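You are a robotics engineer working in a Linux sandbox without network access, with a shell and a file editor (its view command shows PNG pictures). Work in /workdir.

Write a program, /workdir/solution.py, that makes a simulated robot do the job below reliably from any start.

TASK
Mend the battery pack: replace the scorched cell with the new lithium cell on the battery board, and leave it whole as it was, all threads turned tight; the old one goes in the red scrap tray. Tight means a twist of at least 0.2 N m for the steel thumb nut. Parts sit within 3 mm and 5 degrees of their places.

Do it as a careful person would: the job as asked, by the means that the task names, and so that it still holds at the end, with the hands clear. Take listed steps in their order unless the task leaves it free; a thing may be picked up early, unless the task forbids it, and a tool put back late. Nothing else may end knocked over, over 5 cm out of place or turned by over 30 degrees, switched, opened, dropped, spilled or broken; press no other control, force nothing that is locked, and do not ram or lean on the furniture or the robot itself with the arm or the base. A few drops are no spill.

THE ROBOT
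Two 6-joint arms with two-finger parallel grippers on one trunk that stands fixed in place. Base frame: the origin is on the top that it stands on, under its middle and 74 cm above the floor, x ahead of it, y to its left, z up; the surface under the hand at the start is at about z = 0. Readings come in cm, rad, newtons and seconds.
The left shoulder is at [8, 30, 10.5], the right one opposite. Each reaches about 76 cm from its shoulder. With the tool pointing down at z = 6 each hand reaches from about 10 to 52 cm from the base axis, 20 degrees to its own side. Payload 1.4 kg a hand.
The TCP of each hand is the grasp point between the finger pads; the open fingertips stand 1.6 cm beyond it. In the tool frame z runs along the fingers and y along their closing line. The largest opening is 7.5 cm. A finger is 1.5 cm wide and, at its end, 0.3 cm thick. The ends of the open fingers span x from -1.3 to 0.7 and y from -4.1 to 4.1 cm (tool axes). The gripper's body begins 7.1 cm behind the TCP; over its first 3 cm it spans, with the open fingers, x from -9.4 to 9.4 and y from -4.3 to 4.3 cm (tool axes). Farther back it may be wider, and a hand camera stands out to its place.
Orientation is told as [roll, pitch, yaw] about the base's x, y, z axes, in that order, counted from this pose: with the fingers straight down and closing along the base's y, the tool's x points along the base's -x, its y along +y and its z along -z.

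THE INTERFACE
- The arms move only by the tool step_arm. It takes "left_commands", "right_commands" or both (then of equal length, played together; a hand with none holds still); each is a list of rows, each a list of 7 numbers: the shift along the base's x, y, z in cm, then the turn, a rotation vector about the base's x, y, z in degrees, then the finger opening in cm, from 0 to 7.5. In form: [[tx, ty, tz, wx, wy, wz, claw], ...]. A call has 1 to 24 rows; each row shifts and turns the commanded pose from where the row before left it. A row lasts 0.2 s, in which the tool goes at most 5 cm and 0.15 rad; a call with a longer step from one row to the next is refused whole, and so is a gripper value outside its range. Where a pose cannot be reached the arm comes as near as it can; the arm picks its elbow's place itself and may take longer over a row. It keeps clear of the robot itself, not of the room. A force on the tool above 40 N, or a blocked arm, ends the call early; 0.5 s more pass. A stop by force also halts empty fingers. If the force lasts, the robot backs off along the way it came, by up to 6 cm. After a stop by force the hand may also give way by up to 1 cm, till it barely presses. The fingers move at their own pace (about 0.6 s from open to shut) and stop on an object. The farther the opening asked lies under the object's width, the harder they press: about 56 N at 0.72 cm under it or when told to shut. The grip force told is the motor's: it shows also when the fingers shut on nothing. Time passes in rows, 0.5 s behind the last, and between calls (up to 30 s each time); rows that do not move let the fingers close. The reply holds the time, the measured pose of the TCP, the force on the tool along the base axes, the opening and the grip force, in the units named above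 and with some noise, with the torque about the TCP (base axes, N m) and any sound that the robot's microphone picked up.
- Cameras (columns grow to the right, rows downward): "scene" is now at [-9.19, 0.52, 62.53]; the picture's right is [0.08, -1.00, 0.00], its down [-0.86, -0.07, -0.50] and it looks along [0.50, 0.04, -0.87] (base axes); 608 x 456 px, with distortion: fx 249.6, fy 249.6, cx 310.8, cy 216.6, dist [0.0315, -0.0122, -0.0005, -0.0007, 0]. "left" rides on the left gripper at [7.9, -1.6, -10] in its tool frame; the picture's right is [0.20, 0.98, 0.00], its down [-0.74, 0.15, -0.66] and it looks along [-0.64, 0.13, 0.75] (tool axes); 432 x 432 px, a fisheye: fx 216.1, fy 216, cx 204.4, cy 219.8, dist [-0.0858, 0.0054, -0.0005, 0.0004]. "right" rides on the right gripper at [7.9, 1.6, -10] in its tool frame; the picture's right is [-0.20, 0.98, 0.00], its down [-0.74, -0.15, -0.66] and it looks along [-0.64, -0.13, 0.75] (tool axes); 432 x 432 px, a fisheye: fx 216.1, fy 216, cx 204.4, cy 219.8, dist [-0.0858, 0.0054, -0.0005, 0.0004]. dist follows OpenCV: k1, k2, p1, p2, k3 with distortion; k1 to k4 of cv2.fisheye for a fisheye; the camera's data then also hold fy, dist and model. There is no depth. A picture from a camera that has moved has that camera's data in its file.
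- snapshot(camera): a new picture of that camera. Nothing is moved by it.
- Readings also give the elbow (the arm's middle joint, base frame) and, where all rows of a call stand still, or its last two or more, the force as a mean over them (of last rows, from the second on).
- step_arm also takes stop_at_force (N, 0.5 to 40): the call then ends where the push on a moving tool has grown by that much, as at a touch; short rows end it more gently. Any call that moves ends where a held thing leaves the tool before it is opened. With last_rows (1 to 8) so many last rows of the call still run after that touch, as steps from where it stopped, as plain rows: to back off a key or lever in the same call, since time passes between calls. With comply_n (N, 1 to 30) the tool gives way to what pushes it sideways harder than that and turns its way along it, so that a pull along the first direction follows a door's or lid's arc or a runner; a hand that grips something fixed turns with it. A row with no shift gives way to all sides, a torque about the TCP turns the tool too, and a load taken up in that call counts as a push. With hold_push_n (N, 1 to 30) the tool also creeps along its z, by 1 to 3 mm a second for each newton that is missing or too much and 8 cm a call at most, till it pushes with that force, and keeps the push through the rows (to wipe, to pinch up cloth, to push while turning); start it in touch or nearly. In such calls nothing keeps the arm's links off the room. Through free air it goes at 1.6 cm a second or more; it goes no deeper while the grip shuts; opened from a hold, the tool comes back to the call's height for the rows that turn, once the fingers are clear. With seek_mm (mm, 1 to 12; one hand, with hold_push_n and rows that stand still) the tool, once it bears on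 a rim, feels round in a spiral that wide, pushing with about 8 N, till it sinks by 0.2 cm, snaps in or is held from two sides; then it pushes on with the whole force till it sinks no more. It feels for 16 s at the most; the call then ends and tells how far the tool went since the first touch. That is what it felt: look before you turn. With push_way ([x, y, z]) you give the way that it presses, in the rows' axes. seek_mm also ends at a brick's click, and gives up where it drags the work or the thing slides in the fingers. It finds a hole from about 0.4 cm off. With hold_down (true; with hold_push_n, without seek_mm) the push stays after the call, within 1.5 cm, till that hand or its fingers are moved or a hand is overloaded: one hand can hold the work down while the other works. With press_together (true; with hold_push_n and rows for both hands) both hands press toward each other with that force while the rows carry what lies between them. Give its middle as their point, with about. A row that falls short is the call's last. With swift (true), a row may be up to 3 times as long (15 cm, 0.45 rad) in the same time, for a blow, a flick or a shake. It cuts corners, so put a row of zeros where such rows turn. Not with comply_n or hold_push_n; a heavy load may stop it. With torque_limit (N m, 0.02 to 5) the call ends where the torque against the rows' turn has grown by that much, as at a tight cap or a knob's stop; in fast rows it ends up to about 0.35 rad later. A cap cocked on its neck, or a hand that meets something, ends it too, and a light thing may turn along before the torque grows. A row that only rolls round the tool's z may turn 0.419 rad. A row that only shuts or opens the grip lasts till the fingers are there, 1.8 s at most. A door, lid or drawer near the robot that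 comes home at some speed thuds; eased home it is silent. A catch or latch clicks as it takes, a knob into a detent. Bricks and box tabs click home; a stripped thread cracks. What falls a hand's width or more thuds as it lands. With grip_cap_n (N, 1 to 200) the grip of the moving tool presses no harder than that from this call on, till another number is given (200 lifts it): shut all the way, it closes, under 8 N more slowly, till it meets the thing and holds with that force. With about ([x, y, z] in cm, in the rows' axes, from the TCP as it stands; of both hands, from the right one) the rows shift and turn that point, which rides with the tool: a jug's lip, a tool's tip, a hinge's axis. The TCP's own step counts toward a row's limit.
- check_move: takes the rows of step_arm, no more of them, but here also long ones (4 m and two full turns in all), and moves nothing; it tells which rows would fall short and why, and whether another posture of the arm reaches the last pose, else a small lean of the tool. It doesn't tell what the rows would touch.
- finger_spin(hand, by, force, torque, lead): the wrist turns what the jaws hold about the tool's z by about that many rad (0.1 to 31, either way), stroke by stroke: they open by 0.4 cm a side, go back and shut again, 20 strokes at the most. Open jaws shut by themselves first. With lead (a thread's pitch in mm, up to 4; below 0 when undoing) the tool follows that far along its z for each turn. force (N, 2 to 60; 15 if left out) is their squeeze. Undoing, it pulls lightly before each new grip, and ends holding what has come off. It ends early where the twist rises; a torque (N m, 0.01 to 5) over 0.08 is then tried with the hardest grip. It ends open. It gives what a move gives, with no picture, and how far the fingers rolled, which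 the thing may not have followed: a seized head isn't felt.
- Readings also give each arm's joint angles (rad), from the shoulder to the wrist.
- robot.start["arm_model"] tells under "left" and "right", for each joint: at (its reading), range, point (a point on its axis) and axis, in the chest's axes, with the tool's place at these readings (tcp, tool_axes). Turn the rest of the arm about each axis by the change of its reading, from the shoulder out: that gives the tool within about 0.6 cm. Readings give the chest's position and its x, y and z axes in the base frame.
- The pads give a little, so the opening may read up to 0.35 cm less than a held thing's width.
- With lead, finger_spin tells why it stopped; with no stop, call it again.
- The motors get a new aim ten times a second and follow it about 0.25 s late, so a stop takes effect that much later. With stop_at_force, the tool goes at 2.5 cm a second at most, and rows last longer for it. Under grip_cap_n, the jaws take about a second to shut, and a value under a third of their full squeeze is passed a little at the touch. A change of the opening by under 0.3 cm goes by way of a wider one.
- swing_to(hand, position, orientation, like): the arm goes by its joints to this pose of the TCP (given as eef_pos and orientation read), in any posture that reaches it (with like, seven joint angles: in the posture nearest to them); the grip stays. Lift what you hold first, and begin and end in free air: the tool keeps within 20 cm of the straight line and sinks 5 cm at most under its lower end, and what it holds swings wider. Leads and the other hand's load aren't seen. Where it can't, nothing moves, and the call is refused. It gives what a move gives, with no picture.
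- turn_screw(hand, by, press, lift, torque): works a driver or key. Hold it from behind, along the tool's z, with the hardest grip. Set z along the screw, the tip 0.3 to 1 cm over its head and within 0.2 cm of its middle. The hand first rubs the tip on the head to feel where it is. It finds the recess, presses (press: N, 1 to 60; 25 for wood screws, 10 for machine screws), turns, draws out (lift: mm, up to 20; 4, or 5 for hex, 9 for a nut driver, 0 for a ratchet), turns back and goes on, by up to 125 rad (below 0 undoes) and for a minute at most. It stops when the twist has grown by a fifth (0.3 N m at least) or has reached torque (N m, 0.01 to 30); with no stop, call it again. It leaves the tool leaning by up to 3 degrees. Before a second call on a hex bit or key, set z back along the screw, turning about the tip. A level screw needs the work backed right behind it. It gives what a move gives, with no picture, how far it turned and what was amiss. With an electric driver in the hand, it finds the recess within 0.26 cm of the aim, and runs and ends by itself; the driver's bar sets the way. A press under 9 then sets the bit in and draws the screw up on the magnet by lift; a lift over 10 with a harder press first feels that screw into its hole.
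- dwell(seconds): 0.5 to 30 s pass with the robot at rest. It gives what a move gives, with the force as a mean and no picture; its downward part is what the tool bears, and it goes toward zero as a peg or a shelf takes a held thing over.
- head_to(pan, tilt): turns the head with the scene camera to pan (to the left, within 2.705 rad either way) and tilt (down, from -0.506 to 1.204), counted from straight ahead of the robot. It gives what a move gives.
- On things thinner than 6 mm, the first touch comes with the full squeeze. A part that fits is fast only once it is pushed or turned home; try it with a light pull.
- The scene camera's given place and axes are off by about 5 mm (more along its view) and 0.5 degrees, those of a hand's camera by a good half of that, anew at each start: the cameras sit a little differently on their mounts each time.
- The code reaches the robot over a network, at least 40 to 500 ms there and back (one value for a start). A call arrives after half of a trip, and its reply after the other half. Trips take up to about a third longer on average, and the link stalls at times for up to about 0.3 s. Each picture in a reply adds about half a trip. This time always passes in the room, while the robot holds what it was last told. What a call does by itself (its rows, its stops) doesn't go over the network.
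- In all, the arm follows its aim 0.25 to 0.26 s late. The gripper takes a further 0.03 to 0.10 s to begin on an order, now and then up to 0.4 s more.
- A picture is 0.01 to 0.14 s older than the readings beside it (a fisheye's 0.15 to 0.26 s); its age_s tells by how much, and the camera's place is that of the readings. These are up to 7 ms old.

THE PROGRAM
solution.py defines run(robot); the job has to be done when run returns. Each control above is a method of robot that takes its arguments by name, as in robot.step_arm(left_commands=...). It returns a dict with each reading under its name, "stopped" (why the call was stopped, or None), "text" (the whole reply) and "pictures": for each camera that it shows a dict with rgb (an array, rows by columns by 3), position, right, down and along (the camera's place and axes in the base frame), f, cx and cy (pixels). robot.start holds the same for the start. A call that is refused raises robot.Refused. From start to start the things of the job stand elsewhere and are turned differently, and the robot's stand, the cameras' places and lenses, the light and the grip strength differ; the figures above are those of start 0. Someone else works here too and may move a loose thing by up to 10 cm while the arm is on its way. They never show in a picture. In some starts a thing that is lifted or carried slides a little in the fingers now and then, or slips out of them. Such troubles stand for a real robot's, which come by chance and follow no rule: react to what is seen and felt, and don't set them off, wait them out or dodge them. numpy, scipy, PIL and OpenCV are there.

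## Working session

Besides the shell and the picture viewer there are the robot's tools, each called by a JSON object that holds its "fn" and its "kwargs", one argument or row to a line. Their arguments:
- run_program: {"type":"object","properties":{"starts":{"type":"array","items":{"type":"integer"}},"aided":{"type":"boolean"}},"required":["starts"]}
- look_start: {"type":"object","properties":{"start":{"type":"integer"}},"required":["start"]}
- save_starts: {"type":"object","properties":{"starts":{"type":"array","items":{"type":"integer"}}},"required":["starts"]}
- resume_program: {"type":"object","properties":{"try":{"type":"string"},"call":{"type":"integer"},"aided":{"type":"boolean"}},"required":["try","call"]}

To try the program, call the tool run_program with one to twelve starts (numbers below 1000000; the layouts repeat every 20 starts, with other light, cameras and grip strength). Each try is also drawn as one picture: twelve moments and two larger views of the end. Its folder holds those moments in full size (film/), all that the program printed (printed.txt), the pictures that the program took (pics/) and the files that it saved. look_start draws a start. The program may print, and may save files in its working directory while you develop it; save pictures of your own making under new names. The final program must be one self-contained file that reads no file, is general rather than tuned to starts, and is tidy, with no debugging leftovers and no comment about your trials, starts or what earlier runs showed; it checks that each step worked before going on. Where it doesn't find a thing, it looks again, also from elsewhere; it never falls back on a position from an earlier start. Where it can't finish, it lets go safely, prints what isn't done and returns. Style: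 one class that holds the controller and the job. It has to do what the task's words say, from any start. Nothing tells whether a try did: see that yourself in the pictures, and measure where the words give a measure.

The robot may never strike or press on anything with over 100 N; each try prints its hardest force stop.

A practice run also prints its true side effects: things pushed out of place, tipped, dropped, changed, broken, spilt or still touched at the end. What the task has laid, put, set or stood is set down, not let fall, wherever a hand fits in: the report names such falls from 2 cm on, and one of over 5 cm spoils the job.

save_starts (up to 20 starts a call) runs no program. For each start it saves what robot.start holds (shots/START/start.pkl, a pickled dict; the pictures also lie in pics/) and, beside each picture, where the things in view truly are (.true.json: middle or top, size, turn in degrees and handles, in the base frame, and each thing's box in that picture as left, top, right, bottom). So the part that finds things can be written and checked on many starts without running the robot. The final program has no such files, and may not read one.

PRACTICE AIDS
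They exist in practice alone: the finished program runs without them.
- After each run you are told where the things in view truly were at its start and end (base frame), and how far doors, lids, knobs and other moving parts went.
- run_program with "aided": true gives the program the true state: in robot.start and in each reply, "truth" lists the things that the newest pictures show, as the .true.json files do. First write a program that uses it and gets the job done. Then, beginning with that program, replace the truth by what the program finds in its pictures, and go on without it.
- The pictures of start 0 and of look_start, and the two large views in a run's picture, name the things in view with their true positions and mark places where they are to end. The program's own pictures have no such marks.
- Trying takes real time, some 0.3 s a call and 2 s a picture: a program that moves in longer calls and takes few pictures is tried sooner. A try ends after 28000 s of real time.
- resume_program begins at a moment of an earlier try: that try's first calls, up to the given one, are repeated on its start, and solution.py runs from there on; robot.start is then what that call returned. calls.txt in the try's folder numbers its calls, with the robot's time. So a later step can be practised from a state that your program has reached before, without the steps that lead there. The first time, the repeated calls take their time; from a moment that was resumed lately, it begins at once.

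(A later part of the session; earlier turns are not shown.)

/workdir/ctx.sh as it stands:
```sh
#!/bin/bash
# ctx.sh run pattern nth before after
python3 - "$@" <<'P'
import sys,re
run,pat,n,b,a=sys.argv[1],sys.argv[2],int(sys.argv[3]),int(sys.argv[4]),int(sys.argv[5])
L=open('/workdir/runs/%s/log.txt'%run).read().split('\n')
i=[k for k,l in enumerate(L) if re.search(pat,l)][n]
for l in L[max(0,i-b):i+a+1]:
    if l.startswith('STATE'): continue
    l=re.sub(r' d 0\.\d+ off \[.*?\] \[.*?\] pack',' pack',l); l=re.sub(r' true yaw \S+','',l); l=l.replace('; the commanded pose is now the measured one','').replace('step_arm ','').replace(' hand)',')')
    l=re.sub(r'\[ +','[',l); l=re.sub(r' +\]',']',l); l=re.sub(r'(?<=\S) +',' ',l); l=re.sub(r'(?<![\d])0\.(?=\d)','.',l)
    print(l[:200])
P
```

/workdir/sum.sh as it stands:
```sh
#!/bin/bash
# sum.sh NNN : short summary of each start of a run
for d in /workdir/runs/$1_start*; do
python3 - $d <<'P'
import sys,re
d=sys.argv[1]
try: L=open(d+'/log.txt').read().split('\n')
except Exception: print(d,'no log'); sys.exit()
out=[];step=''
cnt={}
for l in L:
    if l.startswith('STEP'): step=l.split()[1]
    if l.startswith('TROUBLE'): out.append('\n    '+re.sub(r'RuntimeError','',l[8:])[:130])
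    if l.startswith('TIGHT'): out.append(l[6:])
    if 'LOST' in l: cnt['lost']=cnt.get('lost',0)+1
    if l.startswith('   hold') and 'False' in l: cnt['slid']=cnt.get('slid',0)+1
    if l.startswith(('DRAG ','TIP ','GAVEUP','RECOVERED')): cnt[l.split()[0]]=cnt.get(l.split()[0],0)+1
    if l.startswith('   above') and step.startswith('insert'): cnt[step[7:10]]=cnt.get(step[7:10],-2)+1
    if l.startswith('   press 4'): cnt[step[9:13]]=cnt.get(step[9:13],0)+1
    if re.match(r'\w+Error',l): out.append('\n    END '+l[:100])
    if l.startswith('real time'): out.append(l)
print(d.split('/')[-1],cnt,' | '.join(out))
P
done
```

{"fn": "run_program", "kwargs": {
  "starts": [84,85,86,87,88,89,90,91,92,93,94,95],
  "aided": true
}}

```text
start 84: the program ran to its end; ended at 469 s after 234 calls; force stops 0; side effects: pk nut0 is still touched; picture: runs/031_start84/film.png
truly, at the start (base frame, cm): lithium cell middle [32.0, 5.6, 5.5], turned -90.0 degrees; lithium cell middle [32.0, 3.2, 5.5], turned -90.0 degrees; lithium cell middle [28.4, -23.0, 4.3], turned 14.0 degrees; lithium cell middle [32.0, -1.6, 5.5], turned -90.0 degrees; contact bar middle [32.0, 2.0, 9.2], turned -90.0 degrees; steel thumb nut middle [32.0, 8.8, 10.4], turned -90.0 degrees; steel thumb nut middle [32.0, -4.8, 10.4], turned -90.0 degrees; scorched cell middle [32.0, 0.8, 5.5], turned -90.0 degrees; scrap top [33.0, 26.0, 1.4], turned -90.0 degrees; red scrap tray middle [33.0, 26.0, 2.4], turned -90.0 degrees; cell holder middle [32.0, 2.0, 5.8], turned -90.0 degrees; battery board middle [35.0, 2.0, 1.3], turned -90.0 degrees; battery leaflet middle [66.0, 5.0, 13.3], turned -88.0 degrees
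truly, at the end (base frame, cm): lithium cell middle [31.4, 5.7, 5.5], turned -87.0 degrees; lithium cell middle [31.5, 3.3, 5.5], turned -87.0 degrees; lithium cell middle [28.4, -23.0, 4.3], turned 14.0 degrees; lithium cell middle [31.8, -1.5, 5.5], turned -87.0 degrees; contact bar middle [31.5, 2.1, 9.2], turned -87.0 degrees; steel thumb nut middle [40.3, 29.6, 13.7], turned -22.0 degrees; steel thumb nut middle [24.5, -13.1, 1.7], turned -132.0 degrees; scorched cell middle [31.6, 0.9, 5.5], turned -87.0 degrees; scrap top [33.0, 26.0, 1.4], turned -90.0 degrees; red scrap tray middle [33.0, 26.0, 2.4], turned -90.0 degrees; cell holder middle [31.6, 2.1, 5.8], turned -87.0 degrees; battery board middle [35.0, 2.0, 1.3], turned -90.0 degrees; battery leaflet middle [66.0, 5.0, 13.3], turned -88.0 degrees
Not done: take off the left nut (there is no free place for the left nut).
Not done: take off the contact bar.
Not done: put the scorched cell in the tray.
Not done: put in the new cell.
Not done: put back the contact bar.
Not done: screw on the right nut.
Not done: screw on the left nut.
Not done: take the hands away (there is no free place for the left nut).

start 85: the program ran to its end; ended at 1677 s after 883 calls; force stops 0; side effects: pk bar is still touched; picture: runs/031_start85/film.png
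truly, at the start (base frame, cm): lithium cell middle [32.0, -4.4, 5.5], turned -90.0 degrees; lithium cell middle [32.0, -6.8, 5.5], turned -90.0 degrees; lithium cell middle [30.4, -36.4, 4.3], turned -90.0 degrees; lithium cell middle [32.0, -11.6, 5.5], turned -90.0 degrees; contact bar middle [32.0, -8.0, 9.2], turned -90.0 degrees; steel thumb nut middle [32.0, -1.2, 10.4], turned -90.0 degrees; steel thumb nut middle [32.0, -14.8, 10.4], turned -90.0 degrees; scorched cell middle [32.0, -9.2, 5.5], turned -90.0 degrees; scrap top [33.0, 16.0, 1.4], turned -90.0 degrees; red scrap tray middle [33.0, 16.0, 2.4], turned -90.0 degrees; battery board middle [35.0, -8.0, 1.3], turned -90.0 degrees; cell holder middle [32.0, -8.0, 5.8], turned -90.0 degrees; battery leaflet middle [65.1, -1.4, 13.3], turned -89.0 degrees; blue t-shirt middle [36.7, 65.7, 3.2], its own corners (two of the hem, then the upper outer ends) [[34.5, 63.1, 0.1], [35.4, 69.4, 0.1], [34.4, 74.7, 0.1], [40.6, 62.2, 0.1]], the middle of its top edge [37.8, 67.7, 5.8], 18% lying open
truly, at the end (base frame, cm): lithium cell middle [32.3, -4.4, 5.5], turned -89.0 degrees; lithium cell middle [32.3, -6.8, 5.5], turned -89.0 degrees; lithium cell middle [32.4, -9.3, 5.5], turned 15.0 degrees; lithium cell middle [32.5, -11.6, 5.5], turned -89.0 degrees; contact bar middle [43.3, 29.1, 16.9], turned 175.0 degrees; steel thumb nut middle [38.1, -39.6, 1.7], turned -85.0 degrees; steel thumb nut middle [24.1, -21.5, 1.7], turned -132.0 degrees; scorched cell middle [32.7, 15.9, 4.7], turned 32.0 degrees; scrap top [33.0, 16.0, 1.4], turned -90.0 degrees; red scrap tray middle [33.0, 16.0, 2.4], turned -90.0 degrees; battery board middle [35.0, -8.0, 1.3], turned -90.0 degrees; cell holder middle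 [32.4, -8.0, 5.8], turned -89.0 degrees; battery leaflet middle [65.1, -1.4, 13.3], turned -89.0 degrees
Not done: put back the contact bar (there is no free place for the contact bar).
Not done: screw on the right nut.
Not done: screw on the left nut.
Not done: take the hands away (there is no free place for the contact bar).

start 86: the program ran to its end; ended at 568 s after 274 calls; force stops 0; side effects: pk nut0 is still touched; picture: runs/031_start86/film.png
truly, at the start (base frame, cm): lithium cell middle [32.0, 5.6, 5.5], turned -90.0 degrees; lithium cell middle [32.0, 3.2, 5.5], turned -90.0 degrees; lithium cell middle [27.7, -15.4, 4.3], turned -80.0 degrees; lithium cell middle [32.0, -1.6, 5.5], turned -90.0 degrees; contact bar middle [32.0, 2.0, 9.2], turned -90.0 degrees; steel thumb nut middle [32.0, 8.8, 10.4], turned -90.0 degrees; steel thumb nut middle [32.0, -4.8, 10.4], turned -90.0 degrees; scorched cell middle [32.0, 0.8, 5.5], turned -90.0 degrees; scrap top [33.0, 26.0, 1.4], turned -90.0 degrees; red scrap tray middle [33.0, 26.0, 2.4], turned -90.0 degrees; cell holder middle [32.0, 2.0, 5.8], turned -90.0 degrees; battery board middle [35.0, 2.0, 1.3], turned -90.0 degrees; battery leaflet middle [65.8, 3.3, 13.3], turned -92.0 degrees
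truly, at the end (base frame, cm): lithium cell middle [31.1, 5.6, 5.5], turned -84.0 degrees; lithium cell middle [31.3, 3.2, 5.5], turned -84.0 degrees; lithium cell middle [27.7, -15.4, 4.3], turned -80.0 degrees; lithium cell middle [31.9, -1.5, 5.5], turned -83.0 degrees; contact bar middle [31.5, 2.0, 9.2], turned -84.0 degrees; steel thumb nut middle [40.0, 29.4, 13.6], turned -25.0 degrees; steel thumb nut middle [38.7, -29.6, 1.7], turned -39.0 degrees; scorched cell middle [31.6, 0.9, 5.5], turned -84.0 degrees; scrap top [33.0, 26.0, 1.4], turned -90.0 degrees; red scrap tray middle [33.0, 26.0, 2.4], turned -90.0 degrees; cell holder middle [31.5, 2.0, 5.8], turned -84.0 degrees; battery board middle [35.0, 2.0, 1.3], turned -90.0 degrees; battery leaflet middle [65.8, 3.3, 13.3], turned -92.0 degrees
Not done: take off the left nut (there is no free place for the left nut).
Not done: take off the contact bar.
Not done: put the scorched cell in the tray.
Not done: put in the new cell.
Not done: put back the contact bar.
Not done: screw on the right nut.
Not done: screw on the left nut.
Not done: take the hands away (there is no free place for the left nut).

start 87: the program ran to its end; ended at 264 s after 128 calls; force stops 0; side effects: pk nut1 is still touched; picture: runs/031_start87/film.png
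truly, at the start (base frame, cm): lithium cell middle [32.0, 0.6, 5.5], turned -90.0 degrees; lithium cell middle [32.0, -1.8, 5.5], turned -90.0 degrees; lithium cell middle [30.6, -30.7, 4.3], turned 12.0 degrees; lithium cell middle [32.0, -6.6, 5.5], turned -90.0 degrees; contact bar middle [32.0, -3.0, 9.2], turned -90.0 degrees; steel thumb nut middle [32.0, 3.8, 10.4], turned -90.0 degrees; steel thumb nut middle [32.0, -9.8, 10.4], turned -90.0 degrees; scorched cell middle [32.0, -4.2, 5.5], turned -90.0 degrees; scrap top [33.0, 21.0, 1.4], turned -90.0 degrees; red scrap tray middle [33.0, 21.0, 2.4], turned -90.0 degrees; battery board middle [35.0, -3.0, 1.3], turned -90.0 degrees; cell holder middle [32.0, -3.0, 5.8], turned -90.0 degrees; battery leaflet middle [65.9, -0.2, 13.3], turned -89.0 degrees; blue t-shirt middle [36.7, 70.7, 3.2], its own corners (two of the hem, then the upper outer ends) [[34.5, 68.1, 0.1], [35.4, 74.4, 0.1], [34.4, 79.7, 0.1], [40.6, 67.2, 0.1]], the middle of its top edge [37.8, 72.7, 5.8], 18% lying open
truly, at the end (base frame, cm): lithium cell middle [32.0, 0.6, 5.5], turned -90.0 degrees; lithium cell middle [32.0, -1.8, 5.5], turned -90.0 degrees; lithium cell middle [30.6, -30.7, 4.3], turned 12.0 degrees; lithium cell middle [32.0, -6.6, 5.5], turned -90.0 degrees; contact bar middle [32.0, -3.0, 9.2], turned -90.0 degrees; steel thumb nut middle [32.0, 3.8, 10.4], turned -90.0 degrees; steel thumb nut middle [40.2, -29.6, 13.7], turned -108.0 degrees; scorched cell middle [32.0, -4.2, 5.5], turned -90.0 degrees; scrap top [33.0, 21.0, 1.4], turned -90.0 degrees; red scrap tray middle [33.0, 21.0, 2.4], turned -90.0 degrees; battery board middle [35.0, -3.0, 1.3], turned -90.0 degrees; cell holder middle [32.0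, -3.0, 5.8], turned -90.0 degrees; battery leaflet middle [65.9, -0.2, 13.3], turned -89.0 degrees; blue t-shirt middle [36.7, 70.7, 3.2], its own corners (two of the hem, then the upper outer ends) [[34.5, 68.1, 0.1], [35.4, 74.4, 0.1], [34.4, 79.7, 0.1], [40.6, 67.2, 0.1]], the middle of its top edge [37.8, 72.7, 5.8], 18% lying open
Not done: take off the right nut (there is no free place for the right nut).
Not done: take off the left nut.
Not done: take off the contact bar.
Not done: put the scorched cell in the tray.
Not done: put in the new cell.
Not done: put back the contact bar.
Not done: screw on the right nut.
Not done: screw on the left nut.
Not done: take the hands away (there is no free place for the right nut).

start 88: the program ran to its end; ended at 1740 s after 901 calls; force stops 2, the hardest at 40 N; side effects: none; picture: runs/031_start88/film.png
truly, at the start (base frame, cm): lithium cell middle [32.0, -4.4, 5.5], turned -90.0 degrees; lithium cell middle [32.0, -6.8, 5.5], turned -90.0 degrees; lithium cell middle [34.0, 4.3, 4.3], turned -70.0 degrees; lithium cell middle [32.0, -11.6, 5.5], turned -90.0 degrees; contact bar middle [32.0, -8.0, 9.2], turned -90.0 degrees; steel thumb nut middle [32.0, -1.2, 10.4], turned -90.0 degrees; steel thumb nut middle [32.0, -14.8, 10.4], turned -90.0 degrees; scorched cell middle [32.0, -9.2, 5.5], turned -90.0 degrees; scrap top [33.0, 16.0, 1.4], turned -90.0 degrees; red scrap tray middle [33.0, 16.0, 2.4], turned -90.0 degrees; battery board middle [35.0, -8.0, 1.3], turned -90.0 degrees; cell holder middle [32.0, -8.0, 5.8], turned -90.0 degrees; battery leaflet middle [65.8, -7.3, 13.3], turned -91.0 degrees; blue t-shirt middle [36.7, 65.7, 3.2], its own corners (two of the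 hem, then the upper outer ends) [[34.5, 63.1, 0.1], [35.4, 69.4, 0.1], [34.4, 74.7, 0.1], [40.6, 62.2, 0.1]], the middle of its top edge [37.8, 67.7, 5.8], 18% lying open
truly, at the end (base frame, cm): lithium cell middle [30.6, -4.2, 5.5], turned -88.0 degrees; lithium cell middle [30.7, -6.6, 5.5], turned -88.0 degrees; lithium cell middle [30.8, -9.0, 5.5], turned -37.0 degrees; lithium cell middle [30.9, -11.4, 5.5], turned -88.0 degrees; contact bar middle [30.8, -7.7, 9.2], turned -87.0 degrees; steel thumb nut middle [30.4, -1.0, 10.4], turned 175.0 degrees; steel thumb nut middle [31.1, -14.6, 10.4], turned 0.0 degrees; scorched cell middle [32.8, 15.7, 4.7], turned -30.0 degrees; scrap top [33.0, 16.0, 1.4], turned -90.0 degrees; red scrap tray middle [33.0, 16.0, 2.4], turned -90.0 degrees; battery board middle [35.0, -8.0, 1.3], turned -90.0 degrees; cell holder middle [30.8, -7.8, 5.8], turned -87.0 degrees; battery leaflet middle [65.8, -7.3, 13.3], turned -91.0 degrees; blue t-shirt middle [36.7, 65.7, 3.2], its own corners (two of the hem, then the upper outer ends) [[34.5, 63.1, 0.1], [35.4, 69.4, 0.1], [34.4, 74.7, 0.1], [40.6, 62.2, 0.1]], the middle of its top edge [37.8, 67.7, 5.8], 18% lying open

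start 89: the program ran to its end; ended at 1264 s after 765 calls; force stops 0; side effects: none; picture: runs/031_start89/film.png
truly, at the start (base frame, cm): lithium cell middle [27.0, 5.6, 5.5], turned -90.0 degrees; lithium cell middle [27.0, 3.2, 5.5], turned -90.0 degrees; lithium cell middle [17.1, -17.5, 4.3], turned -125.0 degrees; lithium cell middle [27.0, -1.6, 5.5], turned -90.0 degrees; contact bar middle [27.0, 2.0, 9.2], turned -90.0 degrees; steel thumb nut middle [27.0, 8.8, 10.4], turned -90.0 degrees; steel thumb nut middle [27.0, -4.8, 10.4], turned -90.0 degrees; scorched cell middle [27.0, 0.8, 5.5], turned -90.0 degrees; scrap top [28.0, 26.0, 1.4], turned -90.0 degrees; red scrap tray middle [28.0, 26.0, 2.4], turned -90.0 degrees; battery leaflet middle [60.1, 6.4, 13.3], turned -88.0 degrees; battery board middle [30.0, 2.0, 1.3], turned -90.0 degrees; cell holder middle [27.0, 2.0, 5.8], turned -90.0 degrees
truly, at the end (base frame, cm): lithium cell middle [26.9, 5.8, 5.5], turned -94.0 degrees; lithium cell middle [26.7, 3.4, 5.5], turned -94.0 degrees; lithium cell middle [26.5, 1.1, 5.5], turned -74.0 degrees; lithium cell middle [26.4, -1.3, 5.5], turned -94.0 degrees; contact bar middle [26.7, 2.3, 9.2], turned -94.0 degrees; steel thumb nut middle [27.1, 9.0, 10.4], turned -59.0 degrees; steel thumb nut middle [26.1, -4.5, 10.4], turned -25.0 degrees; scorched cell middle [28.6, 25.9, 2.3], turned 89.0 degrees; scrap top [28.0, 26.0, 1.4], turned -90.0 degrees; red scrap tray middle [28.0, 26.0, 2.4], turned -90.0 degrees; battery leaflet middle [60.1, 6.4, 13.3], turned -88.0 degrees; cell holder middle [26.6, 2.2, 5.8], turned -94.0 degrees; battery board middle [30.0, 2.0, 1.3], turned -90.0 degrees

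start 90: the program ran to its end; ended at 15 s after 9 calls; force stops 0; side effects: none; picture: runs/031_start90/film.png
truly, at the start (base frame, cm): lithium cell middle [32.0, 0.6, 5.5], turned -90.0 degrees; lithium cell middle [32.0, -1.8, 5.5], turned -90.0 degrees; lithium cell middle [25.6, -17.1, 4.3], turned 121.0 degrees; lithium cell middle [32.0, -6.6, 5.5], turned -90.0 degrees; contact bar middle [32.0, -3.0, 9.2], turned -90.0 degrees; steel thumb nut middle [32.0, 3.8, 10.4], turned -90.0 degrees; steel thumb nut middle [32.0, -9.8, 10.4], turned -90.0 degrees; scorched cell middle [32.0, -4.2, 5.5], turned -90.0 degrees; scrap top [33.0, 21.0, 1.4], turned -90.0 degrees; red scrap tray middle [33.0, 21.0, 2.4], turned -90.0 degrees; battery board middle [35.0, -3.0, 1.3], turned -90.0 degrees; cell holder middle [32.0, -3.0, 5.8], turned -90.0 degrees; battery leaflet middle [65.1, -3.8, 13.3], turned -88.0 degrees; blue t-shirt middle [36.7, 70.7, 3.2], its own corners (two of the hem, then the upper outer ends) [[34.5, 68.1, 0.1], [35.4, 74.4, 0.1], [34.4, 79.7, 0.1], [40.6, 67.2, 0.1]], the middle of its top edge [37.8, 72.7, 5.8], 18% lying open
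truly, at the end (base frame, cm): lithium cell middle [32.0, 0.6, 5.5], turned -90.0 degrees; lithium cell middle [32.0, -1.8, 5.5], turned -90.0 degrees; lithium cell middle [25.6, -17.1, 4.3], turned 121.0 degrees; lithium cell middle [32.0, -6.6, 5.5], turned -90.0 degrees; contact bar middle [32.0, -3.0, 9.2], turned -90.0 degrees; steel thumb nut middle [32.0, 3.8, 10.4], turned -90.0 degrees; steel thumb nut middle [32.0, -9.8, 10.4], turned -90.0 degrees; scorched cell middle [32.0, -4.2, 5.5], turned -90.0 degrees; scrap top [33.0, 21.0, 1.4], turned -90.0 degrees; red scrap tray middle [33.0, 21.0, 2.4], turned -90.0 degrees; cell holder middle [32.0, -3.0, 5.8], turned -90.0 degrees; battery board middle [35.0, -3.0, 1.3], turned -90.0 degrees; battery leaflet middle [65.1, -3.8, 13.3], turned -88.0 degrees; blue t-shirt middle [36.7, 70.7, 3.2], its own corners (two of the hem, then the upper outer ends) [[34.5, 68.1, 0.1], [35.4, 74.4, 0.1], [34.4, 79.7, 0.1], [40.6, 67.2, 0.1]], the middle of its top edge [37.8, 72.7, 5.8], 18% lying open
EXC AttributeError("Can't get local object 'go.<locals>.take_off'")

start 91: the program ran to its end; ended at 15 s after 9 calls; force stops 0; side effects: none; picture: runs/031_start91/film.png
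truly, at the start (base frame, cm): lithium cell middle [27.0, -9.4, 5.5], turned -90.0 degrees; lithium cell middle [27.0, -11.8, 5.5], turned -90.0 degrees; lithium cell middle [22.9, -32.7, 4.3], turned 142.0 degrees; lithium cell middle [27.0, -16.6, 5.5], turned -90.0 degrees; contact bar middle [27.0, -13.0, 9.2], turned -90.0 degrees; steel thumb nut middle [27.0, -6.2, 10.4], turned -90.0 degrees; steel thumb nut middle [27.0, -19.8, 10.4], turned -90.0 degrees; scorched cell middle [27.0, -14.2, 5.5], turned -90.0 degrees; scrap top [29.5, 3.3, 1.4], turned -11.0 degrees; battery board middle [30.0, -13.0, 1.3], turned -90.0 degrees; cell holder middle [27.0, -13.0, 5.8], turned -90.0 degrees; battery leaflet middle [61.1, -14.8, 13.3], turned -89.0 degrees; red scrap tray middle [29.5, 3.3, 2.4], turned -11.0 degrees; blue t-shirt middle [31.7, 60.7, 3.2], its own corners (two of the hem, then the upper outer ends) [[29.5, 58.1, 0.1], [30.4, 64.4, 0.1], [29.4, 69.7, 0.1], [35.6, 57.2, 0.1]], the middle of its top edge [32.8, 62.7, 5.8], 18% lying open
truly, at the end (base frame, cm): lithium cell middle [27.0, -9.4, 5.5], turned -90.0 degrees; lithium cell middle [27.0, -11.8, 5.5], turned -90.0 degrees; lithium cell middle [22.9, -32.7, 4.3], turned 142.0 degrees; lithium cell middle [27.0, -16.6, 5.5], turned -90.0 degrees; contact bar middle [27.0, -13.0, 9.2], turned -90.0 degrees; steel thumb nut middle [27.0, -6.2, 10.4], turned -90.0 degrees; steel thumb nut middle [27.0, -19.8, 10.4], turned -90.0 degrees; scorched cell middle [27.0, -14.2, 5.5], turned -90.0 degrees; scrap top [29.5, 3.3, 1.4], turned -11.0 degrees; cell holder middle [27.0, -13.0, 5.8], turned -90.0 degrees; battery board middle [30.0, -13.0, 1.3], turned -90.0 degrees; red scrap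 tray middle [29.5, 3.3, 2.4], turned -11.0 degrees; blue t-shirt middle [31.7, 60.7, 3.2], its own corners (two of the hem, then the upper outer ends) [[29.5, 58.1, 0.1], [30.4, 64.4, 0.1], [29.4, 69.7, 0.1], [35.6, 57.2, 0.1]], the middle of its top edge [32.8, 62.7, 5.8], 18% lying open; battery leaflet middle [61.1, -14.8, 13.3], turned -89.0 degrees
EXC AttributeError("Can't get local object 'go.<locals>.take_off'")

start 92: the program ran to its end; ended at 14 s after 9 calls; force stops 0; side effects: none; picture: runs/031_start92/film.png
truly, at the start (base frame, cm): lithium cell middle [32.0, -4.4, 5.5], turned -90.0 degrees; lithium cell middle [32.0, -6.8, 5.5], turned -90.0 degrees; lithium cell middle [40.1, -9.4, 4.3], turned 145.0 degrees; lithium cell middle [32.0, -11.6, 5.5], turned -90.0 degrees; contact bar middle [32.0, -8.0, 9.2], turned -90.0 degrees; steel thumb nut middle [32.0, -1.2, 10.4], turned -90.0 degrees; steel thumb nut middle [32.0, -14.8, 10.4], turned -90.0 degrees; scorched cell middle [32.0, -9.2, 5.5], turned -90.0 degrees; scrap top [33.0, 16.0, 1.4], turned -90.0 degrees; red scrap tray middle [33.0, 16.0, 2.4], turned -90.0 degrees; battery board middle [35.0, -8.0, 1.3], turned -90.0 degrees; cell holder middle [32.0, -8.0, 5.8], turned -90.0 degrees; battery leaflet middle [65.4, -5.0, 13.3], turned -92.0 degrees; blue t-shirt middle [36.7, 65.7, 3.2], its own corners (two of the hem, then the upper outer ends) [[34.5, 63.1, 0.1], [35.4, 69.4, 0.1], [34.4, 74.7, 0.1], [40.6, 62.2, 0.1]], the middle of its top edge [37.8, 67.7, 5.8], 18% lying open
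truly, at the end (base frame, cm): lithium cell middle [32.0, -4.4, 5.5], turned -90.0 degrees; lithium cell middle [32.0, -6.8, 5.5], turned -90.0 degrees; lithium cell middle [40.1, -9.4, 4.3], turned 145.0 degrees; lithium cell middle [32.0, -11.6, 5.5], turned -90.0 degrees; contact bar middle [32.0, -8.0, 9.2], turned -90.0 degrees; steel thumb nut middle [32.0, -1.2, 10.4], turned -90.0 degrees; steel thumb nut middle [32.0, -14.8, 10.4], turned -90.0 degrees; scorched cell middle [32.0, -9.2, 5.5], turned -90.0 degrees; scrap top [33.0, 16.0, 1.4], turned -90.0 degrees; cell holder middle [32.0, -8.0, 5.8], turned -90.0 degrees; red scrap tray middle [33.0, 16.0, 2.4], turned -90.0 degrees; battery board middle [35.0, -8.0, 1.3], turned -90.0 degrees; blue t-shirt middle [36.7, 65.7, 3.2], its own corners (two of the hem, then the upper outer ends) [[34.5, 63.1, 0.1], [35.4, 69.4, 0.1], [34.4, 74.7, 0.1], [40.6, 62.2, 0.1]], the middle of its top edge [37.8, 67.7, 5.8], 18% lying open; battery leaflet middle [65.4, -5.0, 13.3], turned -92.0 degrees
EXC AttributeError("Can't get local object 'go.<locals>.take_off'")

start 93: the program ran to its end; ended at 1615 s after 956 calls; force stops 0; side effects: none; picture: runs/031_start93/film.png
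truly, at the start (base frame, cm): lithium cell middle [27.0, -4.4, 5.5], turned -90.0 degrees; lithium cell middle [27.0, -6.8, 5.5], turned -90.0 degrees; lithium cell middle [18.1, -8.7, 4.3], turned 128.0 degrees; lithium cell middle [27.0, -11.6, 5.5], turned -90.0 degrees; contact bar middle [27.0, -8.0, 9.2], turned -90.0 degrees; steel thumb nut middle [27.0, -1.2, 10.4], turned -90.0 degrees; steel thumb nut middle [27.0, -14.8, 10.4], turned -90.0 degrees; scorched cell middle [27.0, -9.2, 5.5], turned -90.0 degrees; scrap top [28.0, 16.0, 1.4], turned -90.0 degrees; red scrap tray middle [28.0, 16.0, 2.4], turned -90.0 degrees; battery board middle [30.0, -8.0, 1.3], turned -90.0 degrees; cell holder middle [27.0, -8.0, 5.8], turned -90.0 degrees; battery leaflet middle [60.8, -5.5, 13.3], turned -88.0 degrees; blue t-shirt middle [31.7, 65.7, 3.2], its own corners (two of the hem, then the upper outer ends) [[29.5, 63.1, 0.1], [30.4, 69.4, 0.1], [29.4, 74.7, 0.1], [35.6, 62.2, 0.1]], the middle of its top edge [32.8, 67.7, 5.8], 18% lying open
truly, at the end (base frame, cm): lithium cell middle [26.9, -4.4, 5.5], turned -89.0 degrees; lithium cell middle [26.9, -6.8, 5.5], turned -89.0 degrees; lithium cell middle [27.0, -9.3, 5.5], turned 158.0 degrees; lithium cell middle [27.0, -11.6, 5.5], turned -89.0 degrees; contact bar middle [26.9, -8.0, 9.2], turned -89.0 degrees; steel thumb nut middle [37.4, -17.0, 1.7], turned -80.0 degrees; steel thumb nut middle [37.6, -9.1, 1.7], turned -106.0 degrees; scorched cell middle [27.8, 15.8, 4.7], turned -29.0 degrees; scrap top [28.0, 16.0, 1.4], turned -90.0 degrees; red scrap tray middle [28.0, 16.0, 2.4], turned -90.0 degrees; battery board middle [30.0, -8.0, 1.3], turned -90.0 degrees; cell holder middle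 [27.0, -8.0, 5.8], turned -89.0 degrees; battery leaflet middle [60.8, -5.5, 13.3], turned -88.0 degrees; blue t-shirt middle [31.7, 65.7, 3.2], its own corners (two of the hem, then the upper outer ends) [[29.5, 63.1, 0.1], [30.4, 69.4, 0.1], [29.4, 74.7, 0.1], [35.6, 62.2, 0.1]], the middle of its top edge [32.8, 67.7, 5.8], 18% lying open
Not done: screw on the right nut (the right nut has slid in the fingers).
Not done: screw on the left nut.

start 94: the program ran to its end; ended at 1451 s after 808 calls; force stops 0; side effects: none; picture: runs/031_start94/film.png
truly, at the start (base frame, cm): lithium cell middle [32.0, -4.4, 5.5], turned -90.0 degrees; lithium cell middle [32.0, -6.8, 5.5], turned -90.0 degrees; lithium cell middle [39.7, -13.9, 4.3], turned -164.0 degrees; lithium cell middle [32.0, -11.6, 5.5], turned -90.0 degrees; contact bar middle [32.0, -8.0, 9.2], turned -90.0 degrees; steel thumb nut middle [32.0, -1.2, 10.4], turned -90.0 degrees; steel thumb nut middle [32.0, -14.8, 10.4], turned -90.0 degrees; scorched cell middle [32.0, -9.2, 5.5], turned -90.0 degrees; scrap top [33.0, 16.0, 1.4], turned -90.0 degrees; red scrap tray middle [33.0, 16.0, 2.4], turned -90.0 degrees; battery board middle [35.0, -8.0, 1.3], turned -90.0 degrees; cell holder middle [32.0, -8.0, 5.8], turned -90.0 degrees; battery leaflet middle [66.4, -6.6, 13.3], turned -89.0 degrees; blue t-shirt middle [36.7, 65.7, 3.2], its own corners (two of the hem, then the upper outer ends) [[34.5, 63.1, 0.1], [35.4, 69.4, 0.1], [34.4, 74.7, 0.1], [40.6, 62.2, 0.1]], the middle of its top edge [37.8, 67.7, 5.8], 18% lying open
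truly, at the end (base frame, cm): lithium cell middle [30.9, -4.3, 5.5], turned -89.0 degrees; lithium cell middle [30.9, -6.7, 5.5], turned -88.0 degrees; lithium cell middle [31.0, -9.1, 5.5], turned -34.0 degrees; lithium cell middle [31.0, -11.5, 5.5], turned -89.0 degrees; contact bar middle [31.0, -7.8, 9.2], turned -89.0 degrees; steel thumb nut middle [30.8, -1.1, 10.4], turned 11.0 degrees; steel thumb nut middle [31.1, -14.7, 10.4], turned -57.0 degrees; scorched cell middle [32.8, 15.8, 4.7], turned -30.0 degrees; scrap top [33.0, 16.0, 1.4], turned -90.0 degrees; red scrap tray middle [33.0, 16.0, 2.4], turned -90.0 degrees; battery board middle [35.0, -8.0, 1.3], turned -90.0 degrees; cell holder middle [31.0, -7.9, 5.8], turned -88.0 degrees; battery leaflet middle [66.4, -6.6, 13.3], turned -89.0 degrees

start 95: the program ran to its end; ended at 529 s after 281 calls; force stops 0; side effects: pk bar is still touched; picture: runs/031_start95/film.png
truly, at the start (base frame, cm): lithium cell middle [32.0, 5.6, 5.5], turned -90.0 degrees; lithium cell middle [32.0, 3.2, 5.5], turned -90.0 degrees; lithium cell middle [22.3, -21.7, 4.3], turned -46.0 degrees; lithium cell middle [32.0, -1.6, 5.5], turned -90.0 degrees; contact bar middle [32.0, 2.0, 9.2], turned -90.0 degrees; steel thumb nut middle [32.0, 8.8, 10.4], turned -90.0 degrees; steel thumb nut middle [32.0, -4.8, 10.4], turned -90.0 degrees; scorched cell middle [32.0, 0.8, 5.5], turned -90.0 degrees; scrap top [33.0, 26.0, 1.4], turned -90.0 degrees; red scrap tray middle [33.0, 26.0, 2.4], turned -90.0 degrees; cell holder middle [32.0, 2.0, 5.8], turned -90.0 degrees; battery board middle [35.0, 2.0, 1.3], turned -90.0 degrees; battery leaflet middle [65.2, 1.8, 13.3], turned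 -88.0 degrees
truly, at the end (base frame, cm): lithium cell middle [32.1, 5.5, 5.5], turned -89.0 degrees; lithium cell middle [32.1, 3.1, 5.5], turned -89.0 degrees; lithium cell middle [22.3, -21.7, 4.3], turned -46.0 degrees; lithium cell middle [32.2, -1.7, 5.5], turned -89.0 degrees; contact bar middle [40.8, 29.2, 16.0], turned 0.0 degrees; steel thumb nut middle [24.3, 15.4, 1.7], turned -132.0 degrees; steel thumb nut middle [30.9, -11.8, 1.7], turned 118.0 degrees; scorched cell middle [32.2, 0.7, 5.5], turned -89.0 degrees; scrap top [33.0, 26.0, 1.4], turned -90.0 degrees; red scrap tray middle [33.0, 26.0, 2.4], turned -90.0 degrees; cell holder middle [32.2, 1.9, 5.8], turned -89.0 degrees; battery board middle [35.0, 2.0, 1.3], turned -90.0 degrees; battery leaflet middle [65.2, 1.8, 13.3], turned -88.0 degrees
Not done: take off the contact bar (there is no free place for the contact bar).
Not done: put the scorched cell in the tray.
Not done: put in the new cell.
Not done: put back the contact bar.
Not done: screw on the right nut.
Not done: screw on the left nut.
Not done: take the hands away (there is no free place for the contact bar).
```

```bash
cd /workdir; ./sum.sh 031 | cut -c1-200; ./ctx.sh 031_start87 'no free place' 0 25 1
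```

```text
031_start84 {} 
    take_off_leftnut ('there is no free place for the left nut') # 222 t 426.3 | 
    take_off_leftnut ('there is no free place for the left nut') # 225 t 435.2 | 
    take_off_leftnut ('there is no free place for the left nut') # 226 t 435.2 | 
    take_off_leftnut ('there is no free place for the left nut') # 227 t 435.2 | 
    take_off_leftnut ('there is no free place for the left nut') # 228 t 435.2 | 
    take_off_leftnut ('there is no free place for the left nut') # 229 t 435.2 | 
    withdraw ('there is no free place for the left nut') # 229 t 435.2 | 
    withdraw ('there is no free place for the left nut') # 230 t 435.2 | 
    withdraw ('there is no free place for the left nut') # 231 t 435.2 | 
    withdraw ('there is no free place for the left nut') # 232 t 435.2 | 
    withdraw ('there is no free place for the left nut') # 233 t 435.2 | 
    withdraw ('there is no free place for the left nut') # 234 t 435.2 | real time 993 cpu 49 sim 435.2
031_start85 {'slid': 10, 'new': 3} 
    scrap ('the scorched cell slipped out of the fingers') # 282 t 544.4 | 
    insert_contactbar ('the contact bar slipped out of the fingers') # 398 t 708.9 | 
    insert_contactbar ('the contact bar slipped out of the fingers') # 637 t 1152.5 | 
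    insert_contactbar ('the contact bar slipped out of the fingers') # 662 t 1213.1 | 
    insert_contactbar ('the contact bar slipped out of the fingers') # 786 t 1452.5 | 
    insert_contactbar ('the contact bar slipped out of the fingers') # 838 t 1561.0 | 
    insert_contactbar ('there is no free place for the contact bar') # 875 t 1653.9 | 
    withdraw ('there is no free place for the contact bar') # 875 t 1653.9 | 
    withdraw ('there is no free place for the contact bar') # 879 t 1666.2 | 
    withdraw ('there is no free place for the contact bar') # 880 t 1666.2 | 
    withdraw ('there is no free place for the contact bar') # 881 t 1666.2 | 
    withdraw ('there is no free place for the contact bar') # 882 t 1666.2 | 
    withdraw ('there is no free place for the contact bar') # 883 t 1666.2 | real time 2381 cpu 189 sim 1666.2
031_start86 {'slid': 1} 
    take_off_rightnut ('the right nut slipped out of the fingers') # 120 t 245.7 | 
    take_off_leftnut ('there is no free place for the left nut') # 262 t 522.7 | 
    take_off_leftnut ('there is no free place for the left nut') # 265 t 531.7 | 
    take_off_leftnut ('there is no free place for the left nut') # 266 t 531.7 | 
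    take_off_leftnut ('there is no free place for the left nut') # 267 t 531.7 | 
    take_off_leftnut ('there is no free place for the left nut') # 268 t 531.7 | 
    take_off_leftnut ('there is no free place for the left nut') # 269 t 531.7 | 
    withdraw ('there is no free place for the left nut') # 269 t 531.7 | 
    withdraw ('there is no free place for the left nut') # 270 t 531.7 | 
    withdraw ('there is no free place for the left nut') # 271 t 531.7 | 
    withdraw ('there is no free place for the left nut') # 272 t 531.7 | 
    withdraw ('there is no free place for the left nut') # 273 t 531.7 | 
    withdraw ('there is no free place for the left nut') # 274 t 531.7 | real time 1262 cpu 53 sim 531.7
031_start87 {'slid': 1} 
    take_off_rightnut ('there is no free place for the right nut') # 116 t 219.4 | 
    take_off_rightnut ('there is no free place for the right nut') # 119 t 228.7 | 
    take_off_rightnut ('there is no free place for the right nut') # 120 t 228.7 | 
    take_off_rightnut ('there is no free place for the right nut') # 121 t 228.7 | 
    take_off_rightnut ('there is no free place for the right nut') # 122 t 228.7 | 
    take_off_rightnut ('there is no free place for the right nut') # 123 t 228.7 | 
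    withdraw ('there is no free place for the right nut') # 123 t 228.7 | 
    withdraw ('there is no free place for the right nut') # 124 t 228.7 | 
    withdraw ('there is no free place for the right nut') # 125 t 228.7 | 
    withdraw ('there is no free place for the right nut') # 126 t 228.7 | 
    withdraw ('there is no free place for the right nut') # 127 t 228.7 | 
    withdraw ('there is no free place for the right nut') # 128 t 228.7 | real time 572 cpu 46 sim 228.7
031_start88 {'new': 1, 'DRAG': 8, 'slid': 4, 'con': 1, 'righ': 1, 'left': 1} 
    take_off_contactbar ('the contact bar slipped out of the fingers') # 258 t 506.1 | 
    insert_contactbar ('the right arm was stopped on its way') # 381 t 783.3 | 
    insert_contactbar ('the right arm was stopped on its way') # 407 t 837.5 | 
    insert_contactbar ('the contact bar has slid in the fingers') # 476 t 973.3 | 
    insert_contactbar ('the contact bar has slid in the fingers') # 505 t 1014.6 | 
    insert_contactbar ('the contact bar has slid in the fingers') # 532 t 1053.8 | True turns -0.05 -0.08 | 
    screw_on_leftnut ('the left nut slipped out of the fingers') # 731 t 1414.9 | True turns -0.07 -0.08 | real time 2376 cpu 177 sim 1740.3
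031_start89 {'slid': 2, 'new': 1, 'con': 1, 'righ': 1, 'left': 1} 
    scrap ('the scorched cell slipped out of the fingers') # 265 t 472.8 | 
    insert_newcell ('the new cell slipped out of the fingers') # 360 t 594.8 | False turns 0.13 0.01 | True turns -0.13 -0.16 | True turns -0.31 -0.32 | real time 2054 cpu 44 sim 1263.7
031_start90 {} 
    END AttributeError: Can't get local object 'go.<locals>.take_off' | real time 27 cpu 3 sim 14.7
031_start91 {} 
    END AttributeError: Can't get local object 'go.<locals>.take_off' | real time 26 cpu 3 sim 14.6
031_start92 {} 
    END AttributeError: Can't get local object 'go.<locals>.take_off' | real time 26 cpu 3 sim 13.9
031_start93 {'lost': 1, 'new': 1, 'DRAG': 2, 'con': 1, 'slid': 6, 'righ': 19} 
    take_off_rightnut ('the right nut slipped out of the fingers') # 116 t 215.1 | 
    insert_contactbar ('the contact bar slipped out of the fingers') # 394 t 642.3 | 
    screw_on_rightnut ('the thread does not take the right nut') # 582 t 976.2 | 
    screw_on_rightnut ('the thread does not take the right nut') # 666 t 1125.8 | 
    screw_on_rightnut ('the thread does not take the right nut') # 756 t 1282.0 | 
    screw_on_rightnut ('the thread does not take the right nut') # 842 t 1435.0 | 
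    screw_on_rightnut ('the right nut has slid in the fingers') # 899 t 1529.3 | 
    screw_on_rightnut ('the right nut has slid in the fingers') # 946 t 1599.2 | real time 2432 cpu 120 sim 1615.2
031_start94 {'slid': 2, 'new': 1, 'con': 1, 'TIP': 1, 'righ': 1, 'left': 1} 
    take_off_rightnut ('the right nut slipped out of the fingers') # 112 t 231.2 | 
    insert_newcell ('the new cell slipped out of the fingers') # 301 t 573.2 | 
    screw_on_rightnut ('the right nut slipped out of the fingers') # 402 t 716.2 | False turns 0.20 0.08 | True turns 0.01 -0.05 | False turns 0.14 0.02 | True turns -0.02 -0.05 | real time 2271 cpu 5
031_start95 {} 
    take_off_rightnut ('the right nut slipped out of the fingers') # 117 t 224.2 | 
    take_off_contactbar ('there is no free place for the contact bar') # 269 t 497.6 | 
    take_off_contactbar ('there is no free place for the contact bar') # 272 t 505.6 | 
    take_off_contactbar ('there is no free place for the contact bar') # 273 t 505.6 | 
    take_off_contactbar ('there is no free place for the contact bar') # 274 t 505.6 | 
    take_off_contactbar ('there is no free place for the contact bar') # 275 t 505.6 | 
    take_off_contactbar ('there is no free place for the contact bar') # 276 t 505.6 | 
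    withdraw ('there is no free place for the contact bar') # 276 t 505.6 | 
    withdraw ('there is no free place for the contact bar') # 277 t 505.6 | 
    withdraw ('there is no free place for the contact bar') # 278 t 505.6 | 
    withdraw ('there is no free place for the contact bar') # 279 t 505.6 | 
    withdraw ('there is no free place for the contact bar') # 280 t 505.6 | 
    withdraw ('there is no free place for the contact bar') # 281 t 505.6 | real time 1108 cpu 39 sim 505.6
 look 13 r 381 .87 282/340 pack [-.04 .04] -.1 TCP [-.35 -6.35 12.05] tilt [-5.1 7.5] yaw -59.7 w 4.43 # 54 t 103.0
   trim [.05 -.01 -.25] -> [0. -.02 -.01 0.] in 3
   stroke True turns 3.21 F [.5 -1.2 1.3] M [-.11 .12 -.03] w 2.58 g 20.8 # 60
 look 14 r 375 .86 276/334 pack [-.03 .06] -.1 TCP [-.18 -6.36 11.84] tilt [-5. 7.6] yaw -60.0 w 4.37 # 64 t 121.9
   trim [-.11 .01 -.04] -> [-.11 .01 -.04 0.] in 0
   stroke True turns 3.74 F [1.3 -.2 2.5] M [-.02 .11 -.01] w 2.61 g 21.0 # 66
 look 15 r 381 .87 283/341 pack [-.05 .04] -.1 TCP [-.39 -6.38 11.88] tilt [-5.1 7.7] yaw -59.4 w 4.41 # 70 t 136.7
   trim [.08 .02 -.06] -> [.08 .02 -.06 0.] in 0
   stroke True turns 4.27 F [1.9 .4 2.9] M [-.04 .13 -.04] w 2.61 g 21.3 # 73
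 look 16 r 384 .86 286/346 pack [-.04 .04] -.2 TCP [-.4 -6.25 11.92] tilt [-5.2 7.8] yaw -59.9 w 4.41 # 77 t 152.4
   trim [.1 -.11 -.05] -> [-.04 -0. -.03 0.] in 2
   stroke True turns 4.81 F [1. -.6 1.1] M [.01 .09 -.04] w 2.59 g 23.1 # 82
 look 17 r 383 .87 287/346 pack [-.04 .05] -.2 TCP [-.37 -6.28 11.92] tilt [-5.1 7.5] yaw -59.9 w 4.37 # 86 t 170.1
   trim [.05 -.06 .01] -> [.04 .03 .13 0.] in 3
   stroke True turns 5.34 F [.8 -.7 1.1] M [-.04 .13 -.03] w 2.62 g 20.5 # 92
 look 18 r 380 .85 281/350 pack [-.04 .04] -.1 TCP [-.2 -6.19 11.72] tilt [-5.6 7.1] yaw -59.5 w 4.42 # 96 t 188.3
   trim [-.11 -.19 .26] -> [.04 -.09 .02 0.] in 4
   stroke True turns 5.74 F [.2 0. 3.3] M [.12 .21 -.04] w 2.6 g 21.0 # 102
 look 19 r 373 .85 275/340 pack [-.04 .04] -.1 TCP [-.36 -6.5 11.94] tilt [-5.7 7.2] yaw -59.7 w 4.38 # 105 t 204.5
   trim [.03 .12 .08] -> [.06 .02 .09 0.] in 2
   stroke True turns 6.28 F [.3 -.2 2.9] M [.01 .04 -.04] w 2.58 g 21.1 # 110
 look 20 r 377 .84 248/318 pack [.01 .03] .1 TCP [.27 -7.09 12.05] tilt [5.6 -8.4] yaw 133.4 w 2.58 # 112 t 215.5
 look 21 r 383 .86 253/308 pack [.01 .02] .1 TCP [.03 -7.27 13.76] tilt [5.9 -8.] yaw 133.3 w 2.58 # 114 t 217.9
 look 22 r 396 .84 267/335 pack [.01 .02] .0 TCP [-.21 -7.47 13.99] tilt [6.4 -7.6] yaw 133.2 w 2.58 # 116 t 219.4
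   hold 23 right nut False [(21, .55), (32, .84), (16, .41)] d [-.01 .04 -.12] [.4 1.2 -.1] [-.5 -7.2 13.07] tilt [-.2 1.5] yaw 133.2 ERR [0. -0. .07] tilt 2
TROUBLE take_off_rightnut RuntimeError('there is no free place for the right nut') # 116 t 219.4
```

```bash
cd /workdir; diff dev/sol_029.py dev/sol_031.py | grep -n -i -A12 -B3 "free_spot\|def feasible" | head -120; grep -n "def feasible" -A16 dev/sol_029.py;  grep -n "def free_spot" -A32 dev/sol_029.py
```

```text
82-<     def choose(self, hand, poses, width, *but, room=0.):
83-<         """Of these poses of the tool, the one in reach that leaves most room around the gripper."""
84----
85:>     def feasible(self, hand, poses, width, *but, room=0.):
86->         """Those of these poses of the tool that are in reach and leave room around the gripper; the best first."""
87-1192,1193c1201,1203
88-<         for T, free, heights in zip(poses, self.room(tools, *but), tools[..., 2] - MAT_TOP):
89-<             if free.min() >= room and np.minimum(free, heights)[points[:, 2] < -1].min() > .5:
90----
91->         for T, free, heights in zip(poses, self.room(tools, *but), tools[..., 2] - ground(tools)):
92->             clear = not room or (free.min() >= room and heights.min() > -.1)
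93->             if clear and np.minimum(free, heights)[points[:, 2] < -1].min() > .5:
94-1195c1205
95-<                 options.append((-min(2.5, free.min()) - .4 * np.cos(roll), T))
96----
97->                 options.append((.05 * np.exp(-2 * free).sum() - min(2.5, free.min()) - .4 * np.cos(roll), T))
1282:    def free_spot(self, hand, taker):
1283-        """A pose of the hand's load on a free part of the mat, where the taker reaches it well; upright if it can be."""
1284-        thing, kind = hand.load, hand.load.kind
1285-        places = lattice(np.arange(MAT[0][0] + 3, MAT[1][0] - 2, 1.5), np.arange(MAT[0][1] + 3, MAT[1][1] - 2, 1.5), [0])
1286-        stretch = np.max([abs(norm(self.offset(arm, places), axis=1) - 28) - 5 for arm in (hand, taker)], 0).clip(0)
1287-        for angle in kind.tilts if kind.round else np.linspace(0, np.pi, 5):
1288-            options = []
1289-            for way in {angle, -angle}:
1290-                rest = tilted(way) if kind.round else spin(way) @ tilted(np.pi * (hand.grip[2, 2] > 0))
1291-                rest = shift(z=MAT_TOP + height(kind, rest)) @ rest
1292-                points = places[:, None] + apply(rest, corners(kind, 2.))
1293-                inside = ((points > np.add(MAT[0], 2)) & (points < np.add(MAT[1], -2)))[..., :2].all((1, 2))
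1294-                room = self.room(points, thing).min(1)
1295-                cost = .4 * stretch + .1 * norm(places, axis=1) - np.minimum(room, 4.5)
1296-                options += [(cost[i], shift(*places[i]) @ rest) for i in np.flatnonzero(inside & (room > 2))]
1297-            for _, T in sorted(options, key=lambda option: option[0])[:120]:
1298-                tool = self.choose(hand, self.placings(kind, hand.grip, T, ALL_YAWS), 5., thing, room=1.5)
1299-                if tool is not None:
1300-                    return tool @ hand.grip
1301-        raise RuntimeError(f'there is no free place for the {thing.name}')
1302-
1303-    def set_down(self, hand, T):
1304-        """Sets the load down at pose T, lets go and rises."""
1305-        self.travel(hand, shift(z=2) @ T @ inv(hand.grip))
1306-        self.check_hold(hand, self.look(hand))
1307-        self.move(hand, shift(z=-.35) @ T @ inv(hand.grip), pace=.5, still=3, push=0)
1308-        self.let_go(hand, T)
1309-
1310-    def let_go(self, hand, T):
1311-        thing, hand.load = hand.load, None
1312-        self.rest(hand, 2 * thing.kind.half[0] + 2)
1313-        thing.T = T
1314-        self.move(hand, shift(z=3.5) @ self.where(hand), pace=1.)
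```

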